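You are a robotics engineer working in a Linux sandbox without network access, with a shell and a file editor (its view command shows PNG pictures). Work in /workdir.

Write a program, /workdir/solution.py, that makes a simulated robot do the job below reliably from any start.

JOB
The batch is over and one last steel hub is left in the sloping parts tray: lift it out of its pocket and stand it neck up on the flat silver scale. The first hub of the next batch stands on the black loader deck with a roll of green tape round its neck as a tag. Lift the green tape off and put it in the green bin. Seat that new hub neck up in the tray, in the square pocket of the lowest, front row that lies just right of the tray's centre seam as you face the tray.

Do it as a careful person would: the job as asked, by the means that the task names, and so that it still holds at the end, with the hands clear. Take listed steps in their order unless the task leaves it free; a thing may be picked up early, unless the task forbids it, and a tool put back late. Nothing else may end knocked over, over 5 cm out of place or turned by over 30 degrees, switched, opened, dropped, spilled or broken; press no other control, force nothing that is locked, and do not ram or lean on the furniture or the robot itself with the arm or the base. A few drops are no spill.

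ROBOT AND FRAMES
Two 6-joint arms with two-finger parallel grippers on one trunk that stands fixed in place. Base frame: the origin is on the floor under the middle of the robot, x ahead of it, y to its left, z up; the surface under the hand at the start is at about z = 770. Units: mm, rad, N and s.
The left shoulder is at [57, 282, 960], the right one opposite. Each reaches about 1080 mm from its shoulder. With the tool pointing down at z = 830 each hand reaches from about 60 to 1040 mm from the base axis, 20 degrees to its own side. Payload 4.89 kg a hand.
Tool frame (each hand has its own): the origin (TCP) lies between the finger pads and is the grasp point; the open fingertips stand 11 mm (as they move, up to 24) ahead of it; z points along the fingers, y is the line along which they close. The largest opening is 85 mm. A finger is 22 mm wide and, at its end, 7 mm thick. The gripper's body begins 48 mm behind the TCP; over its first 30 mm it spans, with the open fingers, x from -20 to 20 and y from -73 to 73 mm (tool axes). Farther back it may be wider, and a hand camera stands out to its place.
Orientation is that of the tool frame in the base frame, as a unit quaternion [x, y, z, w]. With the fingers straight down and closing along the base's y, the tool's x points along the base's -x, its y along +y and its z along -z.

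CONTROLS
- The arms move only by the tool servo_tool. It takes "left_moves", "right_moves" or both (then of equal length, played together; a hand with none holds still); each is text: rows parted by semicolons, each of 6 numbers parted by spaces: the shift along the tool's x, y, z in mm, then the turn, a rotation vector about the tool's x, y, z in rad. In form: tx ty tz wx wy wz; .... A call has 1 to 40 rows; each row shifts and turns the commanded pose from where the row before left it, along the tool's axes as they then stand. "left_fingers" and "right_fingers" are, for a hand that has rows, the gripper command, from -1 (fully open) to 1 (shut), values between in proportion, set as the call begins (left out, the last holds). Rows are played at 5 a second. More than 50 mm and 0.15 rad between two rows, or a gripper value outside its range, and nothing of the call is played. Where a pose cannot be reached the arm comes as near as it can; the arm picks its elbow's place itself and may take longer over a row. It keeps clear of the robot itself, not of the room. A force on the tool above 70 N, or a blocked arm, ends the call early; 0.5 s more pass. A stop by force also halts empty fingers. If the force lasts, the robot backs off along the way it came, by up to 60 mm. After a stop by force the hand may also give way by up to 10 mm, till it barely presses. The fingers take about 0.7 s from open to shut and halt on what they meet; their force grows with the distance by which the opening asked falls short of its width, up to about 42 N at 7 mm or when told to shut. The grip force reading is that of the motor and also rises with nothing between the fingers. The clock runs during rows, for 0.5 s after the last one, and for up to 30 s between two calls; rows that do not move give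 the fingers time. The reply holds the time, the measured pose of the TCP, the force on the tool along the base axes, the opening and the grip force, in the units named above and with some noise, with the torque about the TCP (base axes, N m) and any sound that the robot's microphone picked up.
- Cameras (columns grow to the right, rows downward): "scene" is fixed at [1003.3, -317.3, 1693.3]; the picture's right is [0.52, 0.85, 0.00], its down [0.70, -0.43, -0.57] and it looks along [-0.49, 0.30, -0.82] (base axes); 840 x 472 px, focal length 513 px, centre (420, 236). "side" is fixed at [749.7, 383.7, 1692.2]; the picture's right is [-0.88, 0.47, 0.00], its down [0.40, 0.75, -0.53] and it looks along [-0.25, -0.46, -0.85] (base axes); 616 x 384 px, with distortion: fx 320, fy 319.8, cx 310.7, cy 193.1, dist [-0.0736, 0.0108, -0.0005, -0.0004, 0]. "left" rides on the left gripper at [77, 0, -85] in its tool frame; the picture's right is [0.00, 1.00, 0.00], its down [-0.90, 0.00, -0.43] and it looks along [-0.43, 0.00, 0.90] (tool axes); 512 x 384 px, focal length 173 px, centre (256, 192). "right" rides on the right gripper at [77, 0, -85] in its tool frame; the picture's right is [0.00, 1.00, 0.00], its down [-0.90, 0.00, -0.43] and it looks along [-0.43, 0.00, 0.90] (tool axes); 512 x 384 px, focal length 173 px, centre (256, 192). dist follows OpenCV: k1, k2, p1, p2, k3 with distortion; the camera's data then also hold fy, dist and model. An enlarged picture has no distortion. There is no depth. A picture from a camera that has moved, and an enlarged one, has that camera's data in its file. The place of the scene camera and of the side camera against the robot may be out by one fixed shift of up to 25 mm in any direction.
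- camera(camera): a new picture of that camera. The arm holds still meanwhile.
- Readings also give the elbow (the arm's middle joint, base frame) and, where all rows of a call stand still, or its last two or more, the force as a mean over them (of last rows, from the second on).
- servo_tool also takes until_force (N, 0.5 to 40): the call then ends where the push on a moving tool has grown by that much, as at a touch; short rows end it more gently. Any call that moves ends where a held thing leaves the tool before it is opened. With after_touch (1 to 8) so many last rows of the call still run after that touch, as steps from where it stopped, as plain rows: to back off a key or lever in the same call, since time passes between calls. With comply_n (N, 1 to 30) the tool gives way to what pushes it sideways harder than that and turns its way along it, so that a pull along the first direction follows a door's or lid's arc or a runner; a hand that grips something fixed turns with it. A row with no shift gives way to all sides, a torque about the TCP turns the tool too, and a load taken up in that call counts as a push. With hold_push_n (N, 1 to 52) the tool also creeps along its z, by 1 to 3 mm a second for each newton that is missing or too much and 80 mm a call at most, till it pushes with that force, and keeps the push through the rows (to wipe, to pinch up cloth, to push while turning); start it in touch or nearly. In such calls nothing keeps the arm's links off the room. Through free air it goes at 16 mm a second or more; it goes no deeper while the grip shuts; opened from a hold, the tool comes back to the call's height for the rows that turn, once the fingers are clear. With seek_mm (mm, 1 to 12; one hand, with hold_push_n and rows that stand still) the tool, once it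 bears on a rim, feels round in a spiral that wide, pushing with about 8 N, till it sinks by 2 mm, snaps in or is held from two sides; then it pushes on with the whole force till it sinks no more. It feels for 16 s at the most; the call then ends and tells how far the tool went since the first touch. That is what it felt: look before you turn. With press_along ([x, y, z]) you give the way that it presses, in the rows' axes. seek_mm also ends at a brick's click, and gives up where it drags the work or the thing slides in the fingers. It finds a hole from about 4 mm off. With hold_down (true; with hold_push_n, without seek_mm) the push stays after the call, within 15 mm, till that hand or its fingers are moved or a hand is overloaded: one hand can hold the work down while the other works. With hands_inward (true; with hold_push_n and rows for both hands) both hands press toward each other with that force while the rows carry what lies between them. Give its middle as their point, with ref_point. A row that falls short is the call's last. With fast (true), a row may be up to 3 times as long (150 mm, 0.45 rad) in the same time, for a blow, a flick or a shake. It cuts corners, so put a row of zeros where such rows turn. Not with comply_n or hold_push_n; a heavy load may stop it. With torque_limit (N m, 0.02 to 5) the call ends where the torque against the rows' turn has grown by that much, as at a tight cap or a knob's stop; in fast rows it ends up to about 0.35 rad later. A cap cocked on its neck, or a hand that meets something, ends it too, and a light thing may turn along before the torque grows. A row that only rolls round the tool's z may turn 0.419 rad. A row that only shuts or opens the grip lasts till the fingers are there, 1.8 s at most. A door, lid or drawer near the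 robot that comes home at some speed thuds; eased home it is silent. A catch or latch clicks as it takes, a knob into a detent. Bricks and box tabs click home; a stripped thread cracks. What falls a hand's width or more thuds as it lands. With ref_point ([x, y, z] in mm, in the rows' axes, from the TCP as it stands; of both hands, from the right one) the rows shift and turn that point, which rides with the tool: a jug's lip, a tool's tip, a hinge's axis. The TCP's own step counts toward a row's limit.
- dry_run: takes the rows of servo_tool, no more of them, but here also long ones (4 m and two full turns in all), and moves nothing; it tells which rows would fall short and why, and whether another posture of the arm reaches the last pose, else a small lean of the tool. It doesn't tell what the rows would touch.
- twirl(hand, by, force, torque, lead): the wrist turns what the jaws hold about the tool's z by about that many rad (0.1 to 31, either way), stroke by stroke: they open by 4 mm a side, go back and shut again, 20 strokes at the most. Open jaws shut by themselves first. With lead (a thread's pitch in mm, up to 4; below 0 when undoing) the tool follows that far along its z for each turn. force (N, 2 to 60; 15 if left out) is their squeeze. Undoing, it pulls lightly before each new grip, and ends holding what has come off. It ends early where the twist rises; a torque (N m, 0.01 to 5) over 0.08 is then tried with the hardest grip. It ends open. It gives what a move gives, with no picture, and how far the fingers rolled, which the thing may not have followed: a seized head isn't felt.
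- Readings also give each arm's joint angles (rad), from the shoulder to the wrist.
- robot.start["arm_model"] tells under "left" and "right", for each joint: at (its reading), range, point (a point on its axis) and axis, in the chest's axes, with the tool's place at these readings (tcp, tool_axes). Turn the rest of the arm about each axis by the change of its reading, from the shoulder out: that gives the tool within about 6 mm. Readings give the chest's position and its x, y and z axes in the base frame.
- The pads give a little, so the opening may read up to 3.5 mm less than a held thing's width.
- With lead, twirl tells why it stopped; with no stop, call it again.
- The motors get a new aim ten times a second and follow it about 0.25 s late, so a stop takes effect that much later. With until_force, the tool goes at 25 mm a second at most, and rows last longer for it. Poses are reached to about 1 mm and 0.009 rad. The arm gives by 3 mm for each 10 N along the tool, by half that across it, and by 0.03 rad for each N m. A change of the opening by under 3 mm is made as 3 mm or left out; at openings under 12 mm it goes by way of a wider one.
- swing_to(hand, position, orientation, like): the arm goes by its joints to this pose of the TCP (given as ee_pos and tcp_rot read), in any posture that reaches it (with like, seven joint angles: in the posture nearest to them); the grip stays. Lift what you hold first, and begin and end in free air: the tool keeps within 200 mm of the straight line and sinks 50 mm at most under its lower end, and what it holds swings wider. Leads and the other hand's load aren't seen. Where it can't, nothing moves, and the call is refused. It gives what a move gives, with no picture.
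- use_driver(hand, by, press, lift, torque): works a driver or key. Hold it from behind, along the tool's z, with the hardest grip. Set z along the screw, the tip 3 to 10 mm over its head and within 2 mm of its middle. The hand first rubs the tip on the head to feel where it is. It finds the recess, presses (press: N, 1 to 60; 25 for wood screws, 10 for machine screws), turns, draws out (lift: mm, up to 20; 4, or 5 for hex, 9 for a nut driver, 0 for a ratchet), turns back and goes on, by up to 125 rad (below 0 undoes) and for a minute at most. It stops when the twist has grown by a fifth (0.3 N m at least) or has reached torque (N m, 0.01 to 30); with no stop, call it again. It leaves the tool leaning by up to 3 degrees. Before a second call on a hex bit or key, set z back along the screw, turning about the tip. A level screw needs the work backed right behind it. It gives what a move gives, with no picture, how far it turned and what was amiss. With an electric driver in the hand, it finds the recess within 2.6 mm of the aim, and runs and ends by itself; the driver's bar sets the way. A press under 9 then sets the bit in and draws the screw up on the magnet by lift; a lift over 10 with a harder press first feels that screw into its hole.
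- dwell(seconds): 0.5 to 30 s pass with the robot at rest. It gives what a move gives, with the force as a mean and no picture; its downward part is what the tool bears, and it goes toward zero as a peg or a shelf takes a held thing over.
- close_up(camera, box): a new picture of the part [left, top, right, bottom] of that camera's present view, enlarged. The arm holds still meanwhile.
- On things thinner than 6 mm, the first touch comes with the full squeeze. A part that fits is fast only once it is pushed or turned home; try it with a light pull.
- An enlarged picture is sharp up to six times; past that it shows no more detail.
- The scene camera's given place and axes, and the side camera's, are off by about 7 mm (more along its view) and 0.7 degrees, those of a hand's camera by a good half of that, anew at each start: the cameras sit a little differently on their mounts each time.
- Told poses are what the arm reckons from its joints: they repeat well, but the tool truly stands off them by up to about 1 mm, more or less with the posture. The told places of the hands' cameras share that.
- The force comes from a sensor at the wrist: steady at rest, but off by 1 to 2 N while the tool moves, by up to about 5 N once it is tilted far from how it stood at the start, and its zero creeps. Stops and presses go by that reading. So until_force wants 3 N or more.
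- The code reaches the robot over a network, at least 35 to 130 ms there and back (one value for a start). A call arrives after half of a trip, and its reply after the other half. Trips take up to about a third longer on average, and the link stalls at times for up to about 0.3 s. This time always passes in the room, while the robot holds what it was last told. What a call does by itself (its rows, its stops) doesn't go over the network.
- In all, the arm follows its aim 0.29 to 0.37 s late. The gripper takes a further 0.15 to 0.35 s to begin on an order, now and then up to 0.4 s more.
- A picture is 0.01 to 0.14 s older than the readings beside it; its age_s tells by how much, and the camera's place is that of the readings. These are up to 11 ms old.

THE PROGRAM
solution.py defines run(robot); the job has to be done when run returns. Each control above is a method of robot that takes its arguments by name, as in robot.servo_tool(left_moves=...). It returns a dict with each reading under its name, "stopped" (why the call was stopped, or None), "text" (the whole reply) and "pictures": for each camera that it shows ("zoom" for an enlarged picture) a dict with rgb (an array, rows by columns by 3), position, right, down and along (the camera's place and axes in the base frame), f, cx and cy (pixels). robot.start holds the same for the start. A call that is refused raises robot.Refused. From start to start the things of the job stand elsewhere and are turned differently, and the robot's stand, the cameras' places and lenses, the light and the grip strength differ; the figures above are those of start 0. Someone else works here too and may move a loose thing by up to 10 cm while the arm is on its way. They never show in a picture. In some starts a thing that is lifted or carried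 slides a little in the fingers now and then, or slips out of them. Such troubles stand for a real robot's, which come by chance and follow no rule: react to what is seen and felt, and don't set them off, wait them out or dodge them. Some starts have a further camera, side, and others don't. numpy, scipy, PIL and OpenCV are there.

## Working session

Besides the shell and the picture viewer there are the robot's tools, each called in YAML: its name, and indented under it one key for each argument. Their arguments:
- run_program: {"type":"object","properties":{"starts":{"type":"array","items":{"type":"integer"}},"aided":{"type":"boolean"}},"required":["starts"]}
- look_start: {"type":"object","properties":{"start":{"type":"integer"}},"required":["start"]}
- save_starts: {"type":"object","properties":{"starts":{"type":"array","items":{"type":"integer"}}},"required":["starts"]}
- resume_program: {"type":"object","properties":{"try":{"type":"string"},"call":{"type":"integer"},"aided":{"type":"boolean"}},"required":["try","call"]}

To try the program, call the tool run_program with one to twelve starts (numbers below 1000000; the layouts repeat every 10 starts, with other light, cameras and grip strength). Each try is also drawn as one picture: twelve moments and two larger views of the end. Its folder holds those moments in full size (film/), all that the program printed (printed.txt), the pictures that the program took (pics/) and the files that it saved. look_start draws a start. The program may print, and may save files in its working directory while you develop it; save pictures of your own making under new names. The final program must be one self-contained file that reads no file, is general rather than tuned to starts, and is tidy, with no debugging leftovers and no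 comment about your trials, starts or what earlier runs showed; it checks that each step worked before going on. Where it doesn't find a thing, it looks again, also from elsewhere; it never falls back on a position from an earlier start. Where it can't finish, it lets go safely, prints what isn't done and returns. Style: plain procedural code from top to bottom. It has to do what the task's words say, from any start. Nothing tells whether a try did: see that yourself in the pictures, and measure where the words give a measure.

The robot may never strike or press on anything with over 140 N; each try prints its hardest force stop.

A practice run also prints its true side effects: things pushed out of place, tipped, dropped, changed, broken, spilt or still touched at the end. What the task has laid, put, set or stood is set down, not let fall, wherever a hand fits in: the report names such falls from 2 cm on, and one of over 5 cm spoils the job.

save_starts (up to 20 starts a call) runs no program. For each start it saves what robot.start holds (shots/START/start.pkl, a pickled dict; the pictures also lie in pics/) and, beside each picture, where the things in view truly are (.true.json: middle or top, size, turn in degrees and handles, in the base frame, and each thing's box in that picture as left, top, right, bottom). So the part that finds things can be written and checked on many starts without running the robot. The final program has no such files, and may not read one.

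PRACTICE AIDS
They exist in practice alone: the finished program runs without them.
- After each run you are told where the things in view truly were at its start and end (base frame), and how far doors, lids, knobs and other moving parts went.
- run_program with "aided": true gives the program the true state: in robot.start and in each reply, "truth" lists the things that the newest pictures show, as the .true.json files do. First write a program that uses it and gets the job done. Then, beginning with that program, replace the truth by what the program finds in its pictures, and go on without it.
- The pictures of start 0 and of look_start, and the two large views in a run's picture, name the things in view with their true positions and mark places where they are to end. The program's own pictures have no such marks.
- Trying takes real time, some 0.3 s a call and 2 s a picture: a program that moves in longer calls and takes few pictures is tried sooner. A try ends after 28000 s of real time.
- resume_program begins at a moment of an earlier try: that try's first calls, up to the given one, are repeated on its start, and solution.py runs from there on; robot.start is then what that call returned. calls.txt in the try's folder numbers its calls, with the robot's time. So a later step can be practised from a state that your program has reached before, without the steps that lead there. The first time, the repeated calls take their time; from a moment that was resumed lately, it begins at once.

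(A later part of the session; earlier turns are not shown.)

```bash
cd /workdir && sed -n 260,760p solution.py
```

```text
                                                              model.reshape(-1, 2))[0]
        if warp is None:
            return [], []
    return cells[fits], quads[fits].mean(1)


def pocket_local(column, row):
    """Columns count from the seam to the left as one faces the tray, rows from the front."""
    column, row = np.broadcast_arrays(column, row)
    return np.stack([row * STEP, column * STEP + np.sign(column) * SEAM_MARGIN, 0.0 * row], -1)


def from_tray(tray, local):
    return tray["at"] + np.asarray(local) @ tray["R"].T


def pocket_floor(tray, column, row):
    return from_tray(tray, pocket_local(column, row) - POCKET_DEPTH * UP)


def plane_pose(view, model, pixels):
    """Frame in which the flat model's points show at these pixels, and the misfit in mm."""
    flat = (pixels - view["centre"]) / view["f"]
    _, spin, shift = cv2.solvePnP(model, flat, np.eye(3), None, flags=cv2.SOLVEPNP_IPPE)
    spin, shift = cv2.solvePnPRefineLM(model, flat, np.eye(3), None, spin, shift)
    frame = {"at": view["at"] + view["R"] @ shift[:, 0], "R": view["R"] @ cv2.Rodrigues(spin)[0]}
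    misses = on_plane(view, pixels, frame["at"], frame["R"][:, 2]) - from_tray(frame, model)
    return frame, float(np.linalg.norm(misses, axis=1).mean())


def find_tray(view):
    """The tray's frame from one picture, or None.

    The origin lies on the plate where the seam crosses the front row; x runs up the slope,
    y to the left and z out of the plate.
    """
    quads = dark_quads(view)
    seeds = sorted(range(len(quads)), key=lambda k: -cv2.contourArea(np.float32(quads[k])))
    grown = [grow_lattice(quads, seed) for seed in seeds[:30]]
    cells, pixels = max(grown, key=lambda pair: len(pair[0]), default=([], []))
    if len(cells) < 10:
        return None
    axes = plane_pose(view, np.c_[cells * PITCH, np.zeros(len(cells))], pixels)[0]["R"]
    uphill = max(([a, b] for a in (-1, 1) for b in (-1, 1)), key=lambda d: axes[2, :2] @ d)
    rows = (cells @ uphill).astype(int)
    columns = (cells @ [-uphill[1], uphill[0]] * np.sign(axes[2, 2])).astype(int)
    for seam in set(range(columns.min(), columns.max())) - set(columns):
        front = rows.min() - (rows.min() + seam + 1) % 2
        tray, misfit = plane_pose(view, pocket_local(columns - seam, rows - front), pixels)
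        if misfit < 3 and 5 < angle(tray["R"][:, 2], UP) < 30 and seam_shows(view, tray):
            return tray
    return None


def seam_shows(view, tray):
    """True if a thin dark line runs up the middle, and the plate ends just before the front row."""
    def shade(xs, ys):
        x, y = np.meshgrid(xs, ys, indexing="ij")
        pixels = project(view, from_tray(tray, np.stack([x, y, 0 * x], -1)))
        return np.log(sample(view["grey"], pixels) + 25)[in_sight(view, pixels).all(1)]

    strip = shade(np.linspace(-60, 200, 40), np.arange(-12, 12.1, 1.0))
    plate, deck = shade([-75, -60, -45], [-12, 12]), shade([-135, -150, -165], [-12, 12])
    if len(strip) < 10 or len(plate) < 2 or len(deck) < 2:
        return False
    dip = np.mean((strip[:, :-14] + strip[:, 14:]) / 2 - strip[:, 7:-7], 0)
    return bool(dip.max() > 0.025 and np.median(deck) < np.median(plate) - 0.25)


def pockets():
    """Column and row of the pockets in the tray's front part."""
    return [(c, r) for r in range(5) for c in range(-5, 6)
            if c and (c + r) % 2 and abs(c) <= r + 3]


def pocket_edges():
    """Points on the pockets' rims in the tray's frame, with tangents that keep the hole to the left."""
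    corners = np.array([[1, 0, 0], [0, 1, 0], [-1, 0, 0], [0, -1, 0], [1, 0, 0]]) * POCKET / np.sqrt(2)
    sides = np.diff(corners, axis=0)
    rim = (corners[:4, None] + np.array([0.25, 0.5, 0.75])[:, None] * sides[:, None]).reshape(-1, 3)
    middles = pocket_local(*np.transpose(pockets()))
    return ((middles[:, None] + rim).reshape(-1, 3),
            np.tile(np.repeat(unit(sides), 3, 0), (len(middles), 1)))


def calibrate(tray, views):
    """Fit the tray's frame and each hand camera's mounting error to the pockets' rims.

    Each picture may also be off a little by itself, as the arm is in each posture.
    Returns the tray, the mounting errors by hand and the share of the rims that the worst picture bears out.
    """
    points, tangents = pocket_edges()
    leeway = np.array([[8, 8, 12, 0.012, 0.012, 0.012]] * 2 + [[2, 2, 2, 0.006, 0.006, 0.006]] * len(views))

    def unpack(x):
        shift, left, right, *own = x.reshape(-1, 6)
        mounts = {"left": left, "right": right}
        frame = {"at": tray["at"] + shift[:3], "R": tray["R"] @ Rotation.from_rotvec(shift[3:]).as_matrix()}
        return frame, mounts, [remount(view, mounts[view["hand"]] + error) for view, error in zip(views, own)]

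    def misfit(x, found, reach):
        frame, _, cameras = unpack(x)
        miss = np.concatenate([((project(view, from_tray(frame, points[keep])) - marks) * normals).sum(1) * size
                               for view, (keep, marks, normals, size) in zip(cameras, found)])
        return np.r_[miss / (1 + (6 * miss / reach) ** 2) ** 0.25, x[6:] / leeway.ravel()]

    x = np.zeros(6 + leeway.size)
    for reach in (24, 18, 10, 5, 2.5, 1.5):
        frame, _, cameras = unpack(x)
        world, found, shares = from_tray(frame, points), [], []
        for view in cameras:
            pixels, normals, offsets, slopes = edge_search(view, world, tangents @ frame["R"].T, reach)
            offset, height = best_peak(offsets, slopes, slopes)
            marks = pixels + offset[:, None] * normals
            keep = in_sight(view, pixels) & in_sight(view, marks) & (height > 0.025)
            size = (world[keep] - view["at"]) @ view["R"][:, 2] / view["f"]
            found.append((keep, marks[keep], normals[keep], size))
            shares.append(keep.sum() / (in_sight(view, pixels).sum() + 1))
        x = least_squares(misfit, x, args=(found, reach), max_nfev=15,
                          x_scale=np.resize([1, 1, 1, 0.004, 0.004, 0.004], len(x))).x
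    frame, mounts, _ = unpack(x)
    return frame, mounts, min(shares)


# ---------------------------------------------------------------- hubs and tape

def ring(axis, count):
    """Unit vectors spread evenly round the axis."""
    u, v = across(axis)
    turns = np.linspace(0, 2 * np.pi, count, endpoint=False)[:, None]
    return np.cos(turns) * u + np.sin(turns) * v


def outline(shape, at, axis, eye):
    """Points and tangents of the edges of a round thing that can be seen from the eye."""
    points, tangents = [], []
    for radius, height in shape["creases"]:
        spokes = ring(axis, int(radius * 2))
        points.append(at + height * axis + radius * spokes)
        tangents.append(np.cross(axis, spokes))
    aside = (eye - at) - ((eye - at) @ axis) * axis
    distance, towards = np.linalg.norm(aside), unit(aside)
    for (radius, low), (other, high) in zip(shape["profile"][:-1], shape["profile"][1:]):
        if radius == other and distance > radius + 10:
            lean = radius / distance
            heights = np.arange(low + 1.5, high - 1, 2.0)[:, None]
            for side in (-1, 1):
                out = lean * towards + side * np.sqrt(1 - lean ** 2) * np.cross(axis, towards)
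                points.append(at + radius * out + heights * axis)
                tangents.append(np.tile(axis, (len(heights), 1)))
    points, tangents = np.concatenate(points), np.concatenate(tangents)
    path = (points - at)[:, None] + unit(eye - points)[:, None] * (np.arange(1, 26) ** 1.4)[:, None]
    height = path @ axis
    radius = np.sqrt(np.maximum((path ** 2).sum(2) - height ** 2, 0))
    outer = np.interp(height, shape["profile"][:, 1], shape["profile"][:, 0], 0, 0)
    inner = np.where(height > shape["bore"][1], shape["bore"][0] + 0.1, 0)
    free = ~((radius < outer - 0.1) & (radius > inner)).any(1)
    return points[free], tangents[free]


def hull_points(shape, at, axis):
    return np.concatenate([at + height * axis + radius * ring(axis, 24) for radius, height in shape["profile"]])


def fit_round(shape, views, at, axis, locked=(), reaches=(5, 4, 3, 2, 1.5, 1.2, 1)):
    """Draw the thing's edges onto those in the pictures.

    locked holds motions (shift, turn) that the thing cannot make. Returns the thing: its middle,
    its axis and its score, the share of its edges that the pictures bear out in the worst direction.
    """
    for reach in reaches:
        rows, misses, weights, slants = [], [], [], []
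        for view in views:
            points, tangents = outline(shape, at, axis, view["at"])
            seen = in_sight(view, project(view, points))
            points, tangents = points[seen], tangents[seen]
            if len(points) < 30:
                continue
            pixels, normals, offsets, slopes = edge_search(view, points, tangents, reach)
            nearness = np.exp(-(offsets / offsets[-1]) ** 2)
            offset, height = best_peak(offsets, np.abs(slopes), nearness * edge_merit(slopes, 0.04))
            marks = pixels + offset[:, None] * normals
            plane = unit(np.cross(rays(view, marks), rays(view, marks + normals[:, ::-1] * [1, -1])))
            rows.append(np.c_[plane, np.cross(points - at, plane) / 30])
            misses.append(((view["at"] - points) * plane).sum(1))
            weights.append(edge_merit(height, 0.03))
            slants.append((normals @ ring(UP, 8)[:4, :2].T) ** 4)
        if not rows:
            return {"at": at, "axis": axis, "score": 0.0}
        rows, misses, weights, slants = (np.concatenate(part) for part in (rows, misses, weights, slants))
        stiffness = 0.3 * np.eye(6) + sum(1e4 * np.outer(motion, motion) for motion in locked)
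        step = np.zeros(6)
        for _ in range(4):
            hits = weights / (1 + ((rows @ step - misses) / (0.4 * reach)) ** 2)
            step = np.linalg.solve(rows.T @ (rows * hits[:, None]) + stiffness, rows.T @ (hits * misses))
        at, axis = at + step[:3], Rotation.from_rotvec(step[3:] / 30).apply(axis)
    return {"at": at, "axis": axis, "score": float((hits @ slants / (slants.sum(0) + 1)).min())}


def settle(shape, views, guesses):
    """The best fit from several guesses (middle, axis), tried again with the axis leant all round."""
    def fit(at, axis, other):
        no_turn = [np.r_[0, 0, 0, side] for side in across(other)]
        shifted = fit_round(shape, views, at + shape["face"] * (axis - other), other, no_turn, (5, 3))
        return fit_round(shape, views, shifted["at"], other, (), (4, 3, 2, 1.5, 1.2, 1))

    best = best_of([fit(at, axis, axis) for at, axis in guesses]
                   + [fit(at, axis, UP) for at, axis in guesses if 3 < angle(axis, UP) < 40])
    if best["score"] < LEAST_SCORE / 2:
        return best
    leant = [unit(best["axis"] + lean * spoke) for lean in (0.12, 0.25) for spoke in ring(best["axis"], 5)]
    return best_of([best] + [fit(best["at"], best["axis"], other) for other in leant])


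def best_of(fits):
    return max(fits, key=lambda fit: fit["score"])


def is_borne_out(shape, views, thing):
    """True if each picture by itself shows the thing in very nearly this pose. Two that agree need less."""
    fits = [fit_round(shape, [view], thing["at"], thing["axis"], (), (2, 1.5, 1.2, 1)) for view in views]
    return all(fit["score"] > LEAST_SCORE - 0.05 * (len(views) - 1) for fit in fits)


def templates(shape):
    """Axes spread over all directions, and the thing's edges as seen along z for each of them."""
    if "templates" not in shape:
        k = np.arange(1000) + 0.5
        z = 1 - 2 * k / len(k)
        axes = np.c_[np.sqrt(1 - z * z) * np.cos(2.39996 * k), np.sqrt(1 - z * z) * np.sin(2.39996 * k), z]
        camera = {"at": np.array([0.0, 0.0, -260.0]), "R": np.eye(3), "f": 260 / CELL,
                  "centre": np.full(2, PATCH // 2)}
        bank = lil_matrix((len(axes), BINS * PATCH * PATCH), dtype=np.float32)
        for index, axis in enumerate(axes):
            points, tangents = outline(shape, np.zeros(3), axis, camera["at"])
            pixels = project(camera, points)
            x, y = (project(camera, points + tangents) - pixels).T
            slant = np.rint(np.arctan2(x, -y) / np.pi * BINS).astype(int) % BINS
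            col, row = np.rint(pixels).astype(int).clip(0, PATCH - 1).T
            cells = np.unique((slant * PATCH + row) * PATCH + col)
            bank[index, cells] = 1 / len(cells)
        shape["templates"] = axes, bank.tocsr()
    return shape["templates"]


def match_round(shape, view, spot):
    """Rough poses (strength, middle, axis) of the thing within a tile round the spot."""
    distance = np.linalg.norm(spot - view["at"])
    ahead = unit(spot - view["at"])
    size = 2 * (PATCH + int(TILE / CELL))
    camera = {"at": view["at"], "R": np.stack([*across(ahead), ahead], 1), "f": 2 * distance / CELL,
              "centre": np.full(2, size // 2 - 1)}
    canvas = np.stack(np.meshgrid(np.arange(size), np.arange(size)), -1)
    pixels = project(view, view["at"] + distance * rays(camera, canvas))
    seen = in_sight(view, pixels)
    if not seen[PATCH:-PATCH, PATCH:-PATCH].any():
        return []
    gy, gx = np.gradient(cv2.GaussianBlur(np.log(sample(view["grey"], pixels) + 25), (0, 0), 0.5))
    steep = np.hypot(gx, gy)
    slants = np.arctan2(gy, gx) - np.arange(BINS)[:, None, None] * np.pi / BINS
    edges = edge_merit(steep, 0.03) * np.maximum(np.cos(2 * slants), 0)
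    edges = np.where(cv2.erode(seen.astype(np.uint8), np.ones((3, 3))), edges, 0.3)
    edges = maximum_filter(edges.astype(np.float32), (1, 3, 3))[:, ::2, ::2]
    windows = np.lib.stride_tricks.sliding_window_view(edges, (PATCH, PATCH), (1, 2))
    axes, bank = templates(shape)
    axes = axes @ camera["R"].T
    if shape is TAPE:
        axes = axes * np.where(axes[:, 2:] < 0, -1, 1)
    strengths = bank @ windows.transpose(0, 3, 4, 1, 2).reshape(bank.shape[1], -1)
    strengths = strengths.reshape(-1, *windows.shape[1:3])
    best = strengths.max(0)
    peaks = np.argwhere(best == maximum_filter(best, 7))
    middles = view["at"] + distance * rays(camera, 2 * (peaks[:, ::-1] + PATCH // 2))
    return [(float(best[row, col]), at, axes[strengths[:, row, col].argmax()])
            for (row, col), at in zip(peaks, middles)]


def rough_poses(shape, view, spots):
    """The likeliest rough poses (middle, axis) round these spots, best first and well apart."""
    poses = []
    for strength, at, axis in sorted((match for spot in spots for match in match_round(shape, view, spot)),
                                     key=lambda match: -match[0]):
        if strength > 0.55 and all(np.linalg.norm(at - other) > 12 for other, _ in poses):
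            poses.append((at, axis))
    return poses


# ---------------------------------------------------------------- scale, bin and coloured things

def tint(view, channel):
    """How surely each pixel is red (channel 0) or green (channel 1), from 0 to 1."""
    rgb = cv2.GaussianBlur(view["rgb"].astype(np.float32), (0, 0), 0.7)
    lead = rgb[..., channel] - np.delete(rgb, channel, 2).max(2)
    return ((lead / (rgb[..., channel] + 12) - (0.3, 0.06)[channel]) / 0.08).clip(0, 1)


def from_above(view, image, middle, half, step):
    """The image redrawn on a level square round the middle: places, values and what is in sight."""
    places = square_grid(middle, half, step)
    pixels = project(view, places)
    return places, sample(image, pixels), in_sight(view, pixels)


def find_box(shape, view, near, half):
    """The scale or the bin within half (mm) of a place at the height of its top, or None."""
    step = 4.0
    places, match, seen = from_above(view, tint(view, 1), near, half + 160, step)
    if seen.sum() < 500:
        return None
    if shape is SCALE:
        shade = np.log(sample(view["grey"], project(view, places)) + 10)
        match = ((shade - np.percentile(shade[seen], 25) - 0.3) / 0.4).clip(0, 1) * (1 - match)
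    field = np.float32((2 * match - 1) * seen)
    grid = square_grid(np.zeros(3), 40 * step, step)
    best = (0.0, None, None)
    for yaw in range(-90, 90, 3):
        axes = turn(UP, yaw)
        beyond = (np.abs(grid @ axes[:, :2]) - shape["size"] / 2).max(2)
        band = np.float32(np.clip(-beyond / step, -1, 1) * np.clip((14 - np.abs(beyond)) / step, 0, 1))
        band = np.where(band > 0, band / band[band > 0].sum(), -band / band[band < 0].sum()) / 2
        fit = cv2.matchTemplate(field, band, cv2.TM_CCORR)
        row, col = np.unravel_index(fit.argmax(), fit.shape)
        if fit[row, col] > best[0]:
            best = (fit[row, col], {"at": places[row + 40, col + 40], "R": axes, "yaw": yaw},
                    (np.abs(band) * seen[row:row + 81, col:col + 81]).sum())
    fit, box, share = best
    if fit < 0.38 or fit < 0.58 * share:
        return None
    return dict(box, score=fit, goal=pan_middle(view, box) if shape is SCALE else box["at"])


def pan_middle(view, scale):
    """The middle of the scale's pan, which lies away from the end with the dark tare key."""
    darkness = []
    for end in (1, -1):
        _, shade, seen = from_above(view, view["grey"], scale["at"] + end * scale["R"] @ TARE_KEY, 16, 2.0)
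        darkness.append(np.log(np.percentile(shade, 90) / (np.percentile(shade, 10) + 1)) if seen.all() else 0)
    if max(darkness) < 0.3:
        return scale["at"]
    return scale["at"] + np.sign(darkness[0] - darkness[1]) * scale["R"] @ PAN_MIDDLE


def patches(view, channel, near, half, least, most):
    """Middles of the compact red (0) or green (1) patches that are least to most mm long."""
    places, strength, seen = from_above(view, tint(view, channel), near, half, 3.0)
    mask = cv2.morphologyEx(np.uint8((strength > 0.9) & seen), cv2.MORPH_CLOSE, np.ones((3, 3)))
    count, labels, boxes, _ = cv2.connectedComponentsWithStats(mask)
    return [places[labels == k].mean(0) for k in range(1, count)
            if least < 3 * boxes[k, 2:4].max() < most and boxes[k, 4] > 0.3 * boxes[k, 2:4].max() ** 2]


def wears_green(view, at, axis):
    """True if the picture is green where a roll of tape in this pose would be."""
    pixels = project(view, at + 25 * ring(axis, 24))
    seen = in_sight(view, pixels)
    return bool(seen.any() and sample(tint(view, 1), pixels)[seen].mean() > 0.45)


# ---------------------------------------------------------------- room to move

def beyond_box(cell, name, flat):
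    """How far outside the outline of the scale or the bin each place (x, y) lies."""
    box = cell["things"][name]
    return (np.abs((flat - box["at"][:2]) @ box["R"][:2, :2]) - SHAPES[name]["size"] / 2).max(-1)


def ground(cell, points, margin=0.0):
    """Height of the deck, the tray or the scale under each point, or within the margin of it."""
    tray, flat = cell["tray"], np.asarray(points)[..., :2]
    plate = tray["at"][2] - (flat - tray["at"][:2]) @ tray["R"][:2, 2] / tray["R"][2, 2]
    local = (np.concatenate([flat, plate[..., None]], -1) - tray["at"]) @ tray["R"]
    outside = np.hypot(local[..., 0] + TRAY_FRONT - TRAY_RADIUS, local[..., 1]) - TRAY_RADIUS - margin
    height = np.select([outside < 0, outside < 26], [plate, cell["deck"] + 9], cell["deck"])
    if "scale" in cell["things"]:
        under = beyond_box(cell, "scale", flat) < margin
        height = np.where(under, np.maximum(height, cell["deck"] + SCALE["height"]), height)
    return height


def on_ground(cell, points, height=0.0):
    """The places at this height over the deck, the tray or the scale."""
    return np.concatenate([np.asarray(points)[..., :2], ground(cell, points)[..., None] + height], -1)


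def skyline(cell, points, margin, without=()):
    """Height of the highest known thing within the margin of each point, leaving some things out."""
    flat, height = np.asarray(points)[..., :2], ground(cell, points, margin)
    posts = [(at, PLUG["radius"], cell["deck"] + PLUG["height"]) for at in cell["plugs"]]
    for name in set(LOADS).intersection(cell["things"]).difference(without):
        at, axis = cell["things"][name]["at"], cell["things"][name]["axis"]
        posts += [(at + rise * axis, radius + 2, at[2] + rise * axis[2] + radius * np.hypot(*axis[:2]))
                  for radius, rise in SHAPES[name]["profile"]]
    for at, radius, top in posts:
        under = np.linalg.norm(flat - at[:2], axis=-1) < radius + margin
        height = np.where(under, np.maximum(height, top), height)
    if "bin" in cell["things"]:
        under = np.abs(beyond_box(cell, "bin", flat) + 3) < 3 + margin
        height = np.where(under, np.maximum(height, cell["deck"] + BIN["height"]), height)
    return height


def on_deck(cell, points, margin):
    """Which points lie over the deck, at least the margin in from its edges."""
    offset = (points - cell["tray"]["at"])[..., :2]
    return ((offset > DECK[0] + margin) & (offset < DECK[1] - margin)).all(-1)


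def deck_middle(cell):
    """The middle of the deck's open part, in front of the tray."""
    return np.r_[cell["tray"]["at"][:2] + [(DECK[0, 0] - TRAY_FRONT) / 2, DECK[:, 1].mean()], cell["deck"]]


def hand_points(opening):
    """Points all through the gripper, its camera and the wrist, in the tool frame."""
    boxes = hand_boxes(opening) + [((-42, 42), (-50, 50), (-150, -80)), ((42, 97), (-22, 22), (-115, -75)),
                                   ((-60, 60), (-60, 60), (-250, -150))]
    return np.concatenate([list(product(*[np.linspace(a, b, 2 + int(abs(b - a) / 11)) for a, b in box]))
                           for box in boxes])


def is_clear(cell, place, axes, openings, margin, without):
    """True if the hand keeps the margin from everything in this pose, at each of these openings."""
    points = place + np.concatenate([hand_points(opening) for opening in openings]) @ axes.T
    return bool((points[:, 2] > skyline(cell, points, margin, without) + 1.5).all())


def is_off_walls(cell, place, axes):
    """True if the hand and the forearm stay off the fence, the housing and its post in this pose."""
    ahead, aside, _ = place - 200 * axes[:, 2] - cell["tray"]["at"]
    fingertips = place[1] - cell["tray"]["at"][1]
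    return (DECK[0, 1] + 60 < fingertips < DECK[1, 1] - 60
            and WRIST_LIMITS["post" if ahead > -120 else "housing"] < aside < WRIST_LIMITS["fence"])


def tool_axes(along, roll):
    """The tool's axes when it points along this direction, rolled by so many degrees."""
    return swing(-UP, along) @ turn(UP, roll) @ DOWN


def leaning(out, left, roll):
    """The tool's axes when it points so many degrees out and to the left of straight down."""
    return tool_axes(turn([1, 0, 0], left) @ turn([0, 1, 0], -out) @ -UP, roll)


def between(start, end, step):
    """Poses from one pose to another. The turn never winds the wrist past its half turn."""
    spins = [Rotation.from_matrix(axes @ DOWN).as_rotvec() for _, axes in (start, end)]
    count = int(max(np.linalg.norm(end[0] - start[0]) / step, np.linalg.norm(spins[1] - spins[0]) / 0.14)) + 1
    return [(start[0] + (end[0] - start[0]) * share,
             Rotation.from_rotvec(spins[0] + (spins[1] - spins[0]) * share).as_matrix() @ DOWN)
            for share in np.arange(1, count + 1) / count]


def route(cell, start, end, body, gap, step, without=()):
    """Poses from start to end that keep the body (points in the tool frame) a gap over everything."""
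    path = [start] + between(start, end, step)
    places = np.array([place for place, _ in path])
    offsets = np.array([body @ axes.T for _, axes in path])
    needed = (skyline(cell, places[:, None] + offsets, step / 2, without) - offsets[..., 2]).max(1) + gap
    needed = np.maximum(needed, places[:, 2].min())
    needed[[0, -1]] = np.maximum(needed[[0, -1]], places[[0, -1], 2])
    places[:, 2] = (needed - 0.8 * np.linalg.norm(places[:, None, :2] - places[:, :2], axis=2)).max(1)
    corners = [start] + [(place, axes) for place, (_, axes) in zip(places, path)] + [end]
    legs = [(a, b) for a, b in zip(corners, corners[1:]) if np.abs(np.c_[a] - np.c_[b]).sum() > 0.01]
    return [pose for a, b in legs for pose in between(a, b, min(1.5 * step, 48))] or [end]


# ---------------------------------------------------------------- the arms

def tool_pose(cell, hand):
    now = cell["now"]
    return np.array(now[hand + "_ee_pos"], float), Rotation.from_quat(now[hand + "_tcp_rot"]).as_matrix()


def opening_of(cell, hand):
    return cell["now"][hand + "_gripper_width"]


def other_hand(hand):
    return "right" if hand == "left" else "left"


def serves(hand, place, beyond=100):
    """True if the place is on the hand's own side, or at most so far beyond the robot's middle."""
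    return np.sign(PARKED[hand][1]) * place[..., 1] > -beyond


def hand_for(place, hand="left"):
    return hand if serves(hand, place) else other_hand(hand)


def as_rows(start, path):
    rows = [np.r_[axes.T @ (to_place - place), Rotation.from_matrix(axes.T @ to_axes).as_rotvec()]
            for (place, axes), (to_place, to_axes) in zip([start] + path, path)]
    return "; ".join(" ".join(f"{value:.4f}" for value in row) for row in rows)


def in_reach(cell, hand, path):
    thinned = path[::-(len(path) // 30 + 1)][::-1]
    reply = cell["robot"].dry_run(**{hand + "_moves": as_rows(tool_pose(cell, hand), thinned)})
    return "fall short" not in reply["text"]
```

```bash
cd /workdir && sed -n 760,1130p solution.py
```

```text
    return "fall short" not in reply["text"]


def play(cell, hand, path, **options):
    """Run the hand along the poses. Returns True if a touch that was asked for ended the move."""
    path = path + path[-1:] * 2
    for first in range(0, len(path), 40):
        rows = as_rows(tool_pose(cell, hand), path[first:first + 40])
        cell["now"] = cell["robot"].servo_tool(**{hand + "_moves": rows}, **options)
        stopped = cell["now"]["stopped"]
        note_load(cell, hand)
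        if stopped and "as much as was asked" in stopped:
            return True
        if stopped:
            raise Mishap(f"the {hand} arm was stopped ({stopped})")
    return False


def note_load(cell, hand):
    """Keep track of where a held thing is, and notice if it has left the fingers."""
    load = cell["load"]
    if load and load["hand"] == hand:
        place, axes = tool_pose(cell, hand)
        cell["things"][load["name"]] = {"at": place + axes @ load["at"], "axis": axes @ load["axis"]}
        if opening_of(cell, hand) < load["width"] - 8 or "left the tool" in (cell["now"]["stopped"] or ""):
            cell["things"][load["name"]]["at"] = on_ground(cell, place, SHAPES[load["name"]]["heights"][0])
            cell["load"] = None
            raise Mishap(f"the {load['name']} slipped out of the fingers")


def move(cell, hand, place, axes, step=20.0, **options):
    """Go straight to the pose."""
    return play(cell, hand, between(tool_pose(cell, hand), (place, axes), step), **options)


def fingers(cell, hand, opening):
    cell["now"] = cell["robot"].servo_tool(**{hand + "_moves": "; ".join(["0 0 0 0 0 0"] * 3),
                                              hand + "_fingers": float(np.clip(1 - opening / 42.5, -1, 1))})


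def park(cell, hand):
    """Lift the empty hand, straight up at first as far as it can, and take it out of the way."""
    start, end = tool_pose(cell, hand), (PARKED[hand], DOWN)
    if np.linalg.norm(start[0] - end[0]) < 20:
        return
    for share in (1, 0.6, 0.3, 0):
        raised = (start[0] + share * max(end[0][2] - 110 - start[0][2], 0) * UP, start[1])
        path = between(start, raised, 45) + between(raised, end, 45)
        if in_reach(cell, hand, path):
            play(cell, hand, path)
            break
    if np.linalg.norm(tool_pose(cell, hand)[0] - end[0]) > 20:
        raise Mishap(f"the {hand} hand cannot get out of the way")


def travel(cell, hand, goals, onward=()):
    """Take the empty hand to the first of the goal poses that is in reach. False if none is.

    onward holds a shift for each goal that the hand must be able to make from there.
    """
    park(cell, other_hand(hand))
    for goal, shift in zip(goals, onward or [np.zeros(3)] * len(goals)):
        if not serves(hand, goal[0], 200) or not is_off_walls(cell, *goal):
            continue
        path = route(cell, tool_pose(cell, hand), goal, hand_points(85)[::7], 85, 32, LOADS)
        if in_reach(cell, hand, path + [(goal[0] + shift, goal[1])]):
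            play(cell, hand, path)
            return True
    return False


# ---------------------------------------------------------------- looking

def hand_camera(cell, hand):
    """The hand's camera in the tool frame, from the readings and the picture of the start."""
    view, (place, axes) = as_view(cell["now"]["pictures"][hand]), tool_pose(cell, hand)
    return dict(view, at=(view["at"] - place) @ axes, R=axes.T @ view["R"])


def picture(cell, hand, spot=None, half=0.0):
    """A new picture from the hand: all of it, or enlarged to half (mm) on each side of the spot."""
    place, axes = tool_pose(cell, hand)
    if spot is None:
        shot = cell["robot"].camera(camera=hand)["pictures"][hand]
    else:
        camera, local = cell["cameras"][hand], (spot - place) @ axes
        size = np.array(camera["hidden"].shape[::-1])
        depth = max((local - camera["at"]) @ camera["R"][:, 2], 50)
        span = np.clip(half * camera["f"] / depth, 40, size[1] / 2) * size / size[1]
        middle = np.clip(project(camera, local), span, size - span)
        box = [int(edge) for edge in np.r_[middle - span, middle + span]]
        shot = cell["robot"].close_up(camera=hand, box=box)["pictures"]["zoom"]
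    view = dict(as_view(shot, cell["mounts"].get(hand, np.zeros(6))), hand=hand)
    hide_hand(view, place, axes, opening_of(cell, hand))
    return view


def aim(cell, hand, spot, distance, attitudes, aside=0.0):
    """Put the hand's camera at a distance from the spot, in the first of the attitudes that is in reach."""
    sight = unit([-0.18, aside, 1]) * distance + cell["cameras"][hand]["at"]
    return travel(cell, hand, [(spot - axes @ sight, axes) for axes in attitudes])


def look_down(cell, hand, spot, distance, aside=0.0):
    lean = 15 if on_ground(cell, spot)[2] > cell["deck"] + 30 else 0
    wallward = np.sign(spot[1] - cell["tray"]["at"][1])
    attitudes = [leaning(out, wallward * sideways, roll) for sideways in (0, 15, 30)
                 for out, roll in ((lean, 0), (25, 0), (25, 60), (25, -60), (40, 0))]
    return aim(cell, hand, spot, distance, attitudes, aside)


def sightings(cell):
    """Rough frames of the tray: from the fixed cameras, then from the hands in several poses."""
    for name in ("scene", "side"):
        if name in cell["robot"].start["pictures"]:
            yield find_tray(as_view(cell["robot"].camera(camera=name)["pictures"][name]))
    for (out, inward), hand in product(((25, 0.3), (35, 0.1), (15, 0.5), (30, 0.7)), PARKED):
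        park(cell, other_hand(hand))
        move(cell, hand, PARKED[hand] * [1.3, inward, 1], leaning(out, 0, 0), 45)
        yield find_tray(picture(cell, hand))


def measure_tray(cell, tray):
    """Measure the tray's frame and the hand cameras' mounts from close pictures. False if that fails."""
    views = []
    for hand, out, left, roll, y in TRAY_LOOKS:
        cell["tray"], cell["deck"] = tray, tray["at"][2] - TRAY_OVER_DECK
        spot = from_tray(tray, [35, y, 0])
        if aim(cell, hand, spot, 250, [leaning(out + more, left, roll) for more in (0, 10, 20)]):
            if not views:
                tray = find_tray(picture(cell, hand)) or tray
            views.append(picture(cell, hand, spot, 160))
    if len(views) < 4 or {view["hand"] for view in views} != set(PARKED):
        return False
    for shift in [np.zeros(3), *(12 * np.eye(3)), *(-12 * np.eye(3))]:
        measured, mounts, share = calibrate(dict(tray, at=tray["at"] + shift), views)
        if share > 0.7:
            cell.update(tray=measured, deck=measured["at"][2] - TRAY_OVER_DECK, mounts=mounts)
            return True
    return False


def note_plugs(cell, view):
    """Bring the places of small red things up to date, as far as this picture shows the deck."""
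    level = deck_middle(cell) + PLUG["height"] / 2 * UP
    unseen = [at for at in cell["plugs"] if not in_sight(view, project(view, at + 30 * ring(UP, 6))).all()]
    seen = [at for at in patches(view, 0, level, 620, 15, 60) if on_ground(cell, at)[2] == cell["deck"]]
    cell["plugs"] = unseen + seen


def survey(cell):
    """Measure the tray, and note roughly what stands where on the deck."""
    for hand in PARKED:
        park(cell, hand)
    overviews = [picture(cell, hand) for hand in PARKED]
    if not any(tray and measure_tray(cell, tray) for tray in sightings(cell)):
        raise Mishap("the tray's pockets could not be measured")
    things = cell["things"]
    middle = deck_middle(cell)
    overviews = [remount(view, cell["mounts"][view["hand"]]) for view in overviews]
    for name in ("scale", "bin"):
        boxes = [find_box(SHAPES[name], view, middle + SHAPES[name]["height"] * UP, 520) for view in overviews]
        boxes = [box for box in boxes if box and on_deck(cell, box["at"], 50)]
        if boxes:
            things[name] = best_of(boxes)
    for view in overviews:
        if "bin" in things:
            corners = np.array(list(product((-1, 1), (-1, 1), (-1, 0)))) * [*BIN["size"] / 2 + 8, BIN["height"]]
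            hide(view, things["bin"]["at"] + corners @ things["bin"]["R"].T)
        for at in patches(view, 1, middle + 48 * UP, 520, 45, 110):
            if "tape" not in things and on_ground(cell, at)[2] == cell["deck"]:
                things["tape"], things["new hub"] = {"at": at, "axis": UP}, {"at": at - 10 * UP, "axis": UP}
        note_plugs(cell, view)


def lookouts(cell, near):
    """Places to look at in a search: the likely one, then the deck and the tray's front from there on."""
    spots = [cell["tray"]["at"] + [x, y, 0] for x, y in product((-370, -160, 50), (-540, -270, 0, 270))]
    spots += [cell["tray"]["at"] + [220, y, 0] for y in (-150, 150)]
    spots.sort(key=lambda spot: np.linalg.norm(spot - near))
    return [on_ground(cell, spot) for spot in [near] + spots]


def locate_box(cell, name):
    """Find the scale or the bin from straight above."""
    shape, things = SHAPES[name], cell["things"]
    near = things[name]["at"] if name in things else deck_middle(cell)
    things.pop(name, None)
    for spot in lookouts(cell, near):
        spot = np.r_[spot[:2], cell["deck"] + shape["height"]]
        for _ in range(3):
            hand = hand_for(spot)
            if not look_down(cell, hand, spot, 300):
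                break
            view = picture(cell, hand)
            box = find_box(shape, view, spot, 300)
            if box and box["score"] > 0.6 and np.linalg.norm(box["at"] - spot) < 110:
                things[name] = box
                return
            hints = [box["at"]] if box else patches(view, 1, spot, 400, 120, 450) if shape is BIN else []
            if not hints or not on_deck(cell, hints[0], 20):
                break
            spot = hints[0]
    raise Mishap(f"the {name} is not to be found")


def could_be(cell, name, view, at, axis):
    """False if what is seen there is off the deck, is the other hub, or has the wrong colour."""
    if not on_deck(cell, at, 10):
        return False
    if name == "tape":
        return wears_green(view, at, axis)
    other = cell["things"].get("new hub" if name == "old hub" else "old hub")
    if other and np.linalg.norm(np.cross(other["at"] - at, unit(at - view["at"]))) < 30:
        return False
    return name == "new hub" or not wears_green(view, at + 10 * axis, axis)


def candidates(cell, name, view, spot, half):
    """Rough poses of the hub or the tape within half (mm) of the spot, best first."""
    shape, grid = SHAPES[name], square_grid(spot, half - TILE / 2, TILE).reshape(-1, 3)
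    tiles = np.concatenate([on_ground(cell, grid, height) for height in shape["heights"]] + [[spot]])
    return [pose for pose in rough_poses(shape, view, tiles)[:10] if could_be(cell, name, view, *pose)]


def inspect(cell, name, hand, spot):
    """Measure the hub or the tape near the spot in two close pictures. Returns it, or None."""
    views, poses = [], []
    for aside in (-0.4, 0.4):
        if not look_down(cell, hand, spot, 235, aside):
            return None
        views.append(picture(cell, hand, spot, 90))
        poses.append(candidates(cell, name, views[-1], spot, TILE)[:2])
        if not any(poses):
            return None
    guesses = poses[0] + poses[1]
    if all(poses):
        # One picture leaves the distance open; it is where the two lines of sight cross.
        lines = unit([found[0][0] - view["at"] for found, view in zip(poses, views)])
        off_line = [np.eye(3) - np.outer(line, line) for line in lines]
        crossing = np.linalg.solve(sum(off_line), sum(off @ view["at"] for off, view in zip(off_line, views)))
        guesses += [(crossing, found[0][1]) for found in poses]
    thing = settle(SHAPES[name], views, guesses)
    if is_borne_out(SHAPES[name], views, thing) and could_be(cell, name, views[1], thing["at"], thing["axis"]):
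        hide(views[1], hull_points(SHAPES[name], thing["at"], thing["axis"]))
        note_plugs(cell, views[1])
        return thing
    return None


def search(cell, name, near):
    """Look over the deck and the tray for a hub or the tape. Returns it, or None."""
    tried = []
    for spot in lookouts(cell, near):
        if not look_down(cell, hand_for(spot), spot, 340):
            continue
        view = picture(cell, hand_for(spot), spot, 175)
        poses = candidates(cell, name, view, spot, 3.5 * TILE)[:4]
        fits = sorted((settle(SHAPES[name], [view], [pose]) for pose in poses), key=lambda fit: -fit["score"])
        for fit in fits:
            is_new = all(np.linalg.norm((fit["at"] - at)[:2]) > 40 for at in tried)
            if fit["score"] > (0.7 if is_new else 1.1) * LEAST_SCORE:
                tried.append(fit["at"])
                thing = inspect(cell, name, hand_for(fit["at"]), fit["at"])
                if thing:
                    return thing
    return None


def locate(cell, name, hand):
    """Find a hub or the tape where it was last, or else by a search from there on."""
    known = cell["things"].get(name)
    thing = known and inspect(cell, name, hand_for(known["at"], hand), known["at"])
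    likely = cell["tray"]["at"] if name == "old hub" else deck_middle(cell)
    thing = thing or search(cell, name, known["at"] if known else likely)
    if not thing:
        raise Mishap(f"the {name} is not to be found")
    if angle(thing["axis"], UP) < 4:
        thing["axis"] = UP
    cell["things"][name] = thing
    if name == "tape" and abs(thing["at"][2] - cell["deck"] - 46) < 8 and angle(thing["axis"], UP) < 10:
        cell["things"]["new hub"] = {"at": thing["at"] - 10 * UP, "axis": UP}
    return thing


# ---------------------------------------------------------------- taking, carrying and setting down

def grasp(point, along, closing, width, depth, room=13):
    """The fingers on both sides of a point, their tips the depth beyond it and the room off it."""
    closing = unit(closing - (closing @ along) * along)
    return {"place": point + along * (depth - finger_reach(width)), "point": point,
            "axes": np.stack([np.cross(closing, along), closing, along], 1),
            "width": width, "opening": min(width + 2 * room, 85)}


def grasps(name, thing):
    """Ways to take the thing, the best first."""
    at, axis = thing["at"], thing["axis"]
    tilt, towards = angle(axis, UP), unit(axis * [1, 1, 0] + [1e-6, 0, 0])
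    level = np.cross(UP, towards)

    def rolled(*rolls):
        return [tool_axes(-axis, roll)[:, 1] for roll in rolls]

    def from_side(point, width, leans, room=13):
        return [grasp(point, turn(level, lean) @ -UP, side * level, width, 10, room)
                for lean, side in product(leans, (1, -1))]

    if name == "tape":
        if tilt > 25:
            tops = [turn(axis, lean) @ UP for lean in (0, 30, -30) if tilt > 70]
            by_faces = [grasp(at + 24 * top, -top, side * axis, 19, 8, 8) for top in tops for side in (1, -1)]
            return by_faces + from_side(at, 62, (min(tilt, 30), 0, 15, -15, -30))
        by_wall = [grasp(at + 22 * spoke, -axis, side * spoke, 18, 3, 5)
                   for spoke, side in product(ring(axis, 12), (1, -1))]
        by_outside = [grasp(at, -axis, closing, 62, 5.5) for closing in rolled(0, 30, -30, 60, -60, 90, -90)]
        return by_outside + by_wall
    # Pads that close along the slope keep a leaning hub from swinging between them.
    if tilt < 25:
        return ([grasp(at + 18 * axis, -axis, closing, 32, 14, room)
                 for room, closing in product((13, 5), rolled(90, -90, 60, -60, 30, -30, 0))]
                + from_side(at + 24 * axis, 32, (0, -10, -20)))
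    leans = sorted({min(lean, tilt) for lean in range(-15, 46, 10) if tilt - lean < 96}, reverse=True)
    return (from_side(at + 24 * axis, 32, leans) + from_side(at + 28 * axis, 32, leans, 4)
            + from_side(at - 5 * axis, 66, (0, 20, -20)) + from_side(at - 25 * axis, 46, (0, -20, -35), 5))


def approach(cell, name, hand):
    """Bring an open hand, this one if it can, to just short of a clear grasp. Returns hand and grasp."""
    thing = cell["things"][name]
    stack = [other for other, body in cell["things"].items() if np.hypot(*(body["at"] - thing["at"])[:2]) < 15]

    def is_open(way, margin):
        place, axes, openings = way["place"], way["axes"], (way["opening"], way["width"])
        return axes[0, 0] < 0.7 and all(is_clear(cell, place - back * axes[:, 2], axes, openings, margin, stack)
                                        for back in (0, 20, 40, 60))

    def times_failed(way):
        return sum(np.linalg.norm(way["point"] - other["point"]) < 12
                   and np.abs(way["axes"] - other["axes"]).max() < 0.15 for other in cell["failed grasps"])

    takers = [taker for taker in (hand, other_hand(hand)) if serves(taker, thing["at"])]
    ways = [way for margin, way in product((5, 1), grasps(name, thing)) if is_open(way, margin)]
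    for taker, way in sorted(product(takers, ways), key=lambda choice: times_failed(choice[1])):
        ahead = 60 * way["axes"][:, 2]
        if travel(cell, taker, [(way["place"] - ahead, way["axes"])], [ahead]):
            fingers(cell, taker, way["opening"])
            return taker, way
    raise Mishap(f"no hand can get at the {name}")


def drift(cell, name, hand):
    """How far the thing stands from where it was measured, by a new picture from the hand."""
    thing, shape = cell["things"][name], SHAPES[name]
    view = picture(cell, hand, thing["at"], 60)
    locked = [np.r_[0, 0, 0, side] for side in across(thing["axis"])] + [np.r_[UP, 0, 0, 0]]
    seen = best_of([fit_round(shape, [view], thing["at"] + shift, thing["axis"], locked)
                    for shift in [np.zeros(3), *(4 * ring(UP, 4))]])
    if not is_borne_out(shape, [view], seen):
        raise Mishap(f"the {name} is no longer where it was")
    return seen["at"] - thing["at"]


def weight_on(cell, hand):
    return -cell["now"].get(hand + "_mean force", cell["now"][hand + "_wrist_force"])[2]


def pick_up(cell, name, hand):
    """Take the thing and lift it clear of what it rests on."""
    hand, way = approach(cell, name, hand)
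    thing, axes = cell["things"][name], way["axes"]
```

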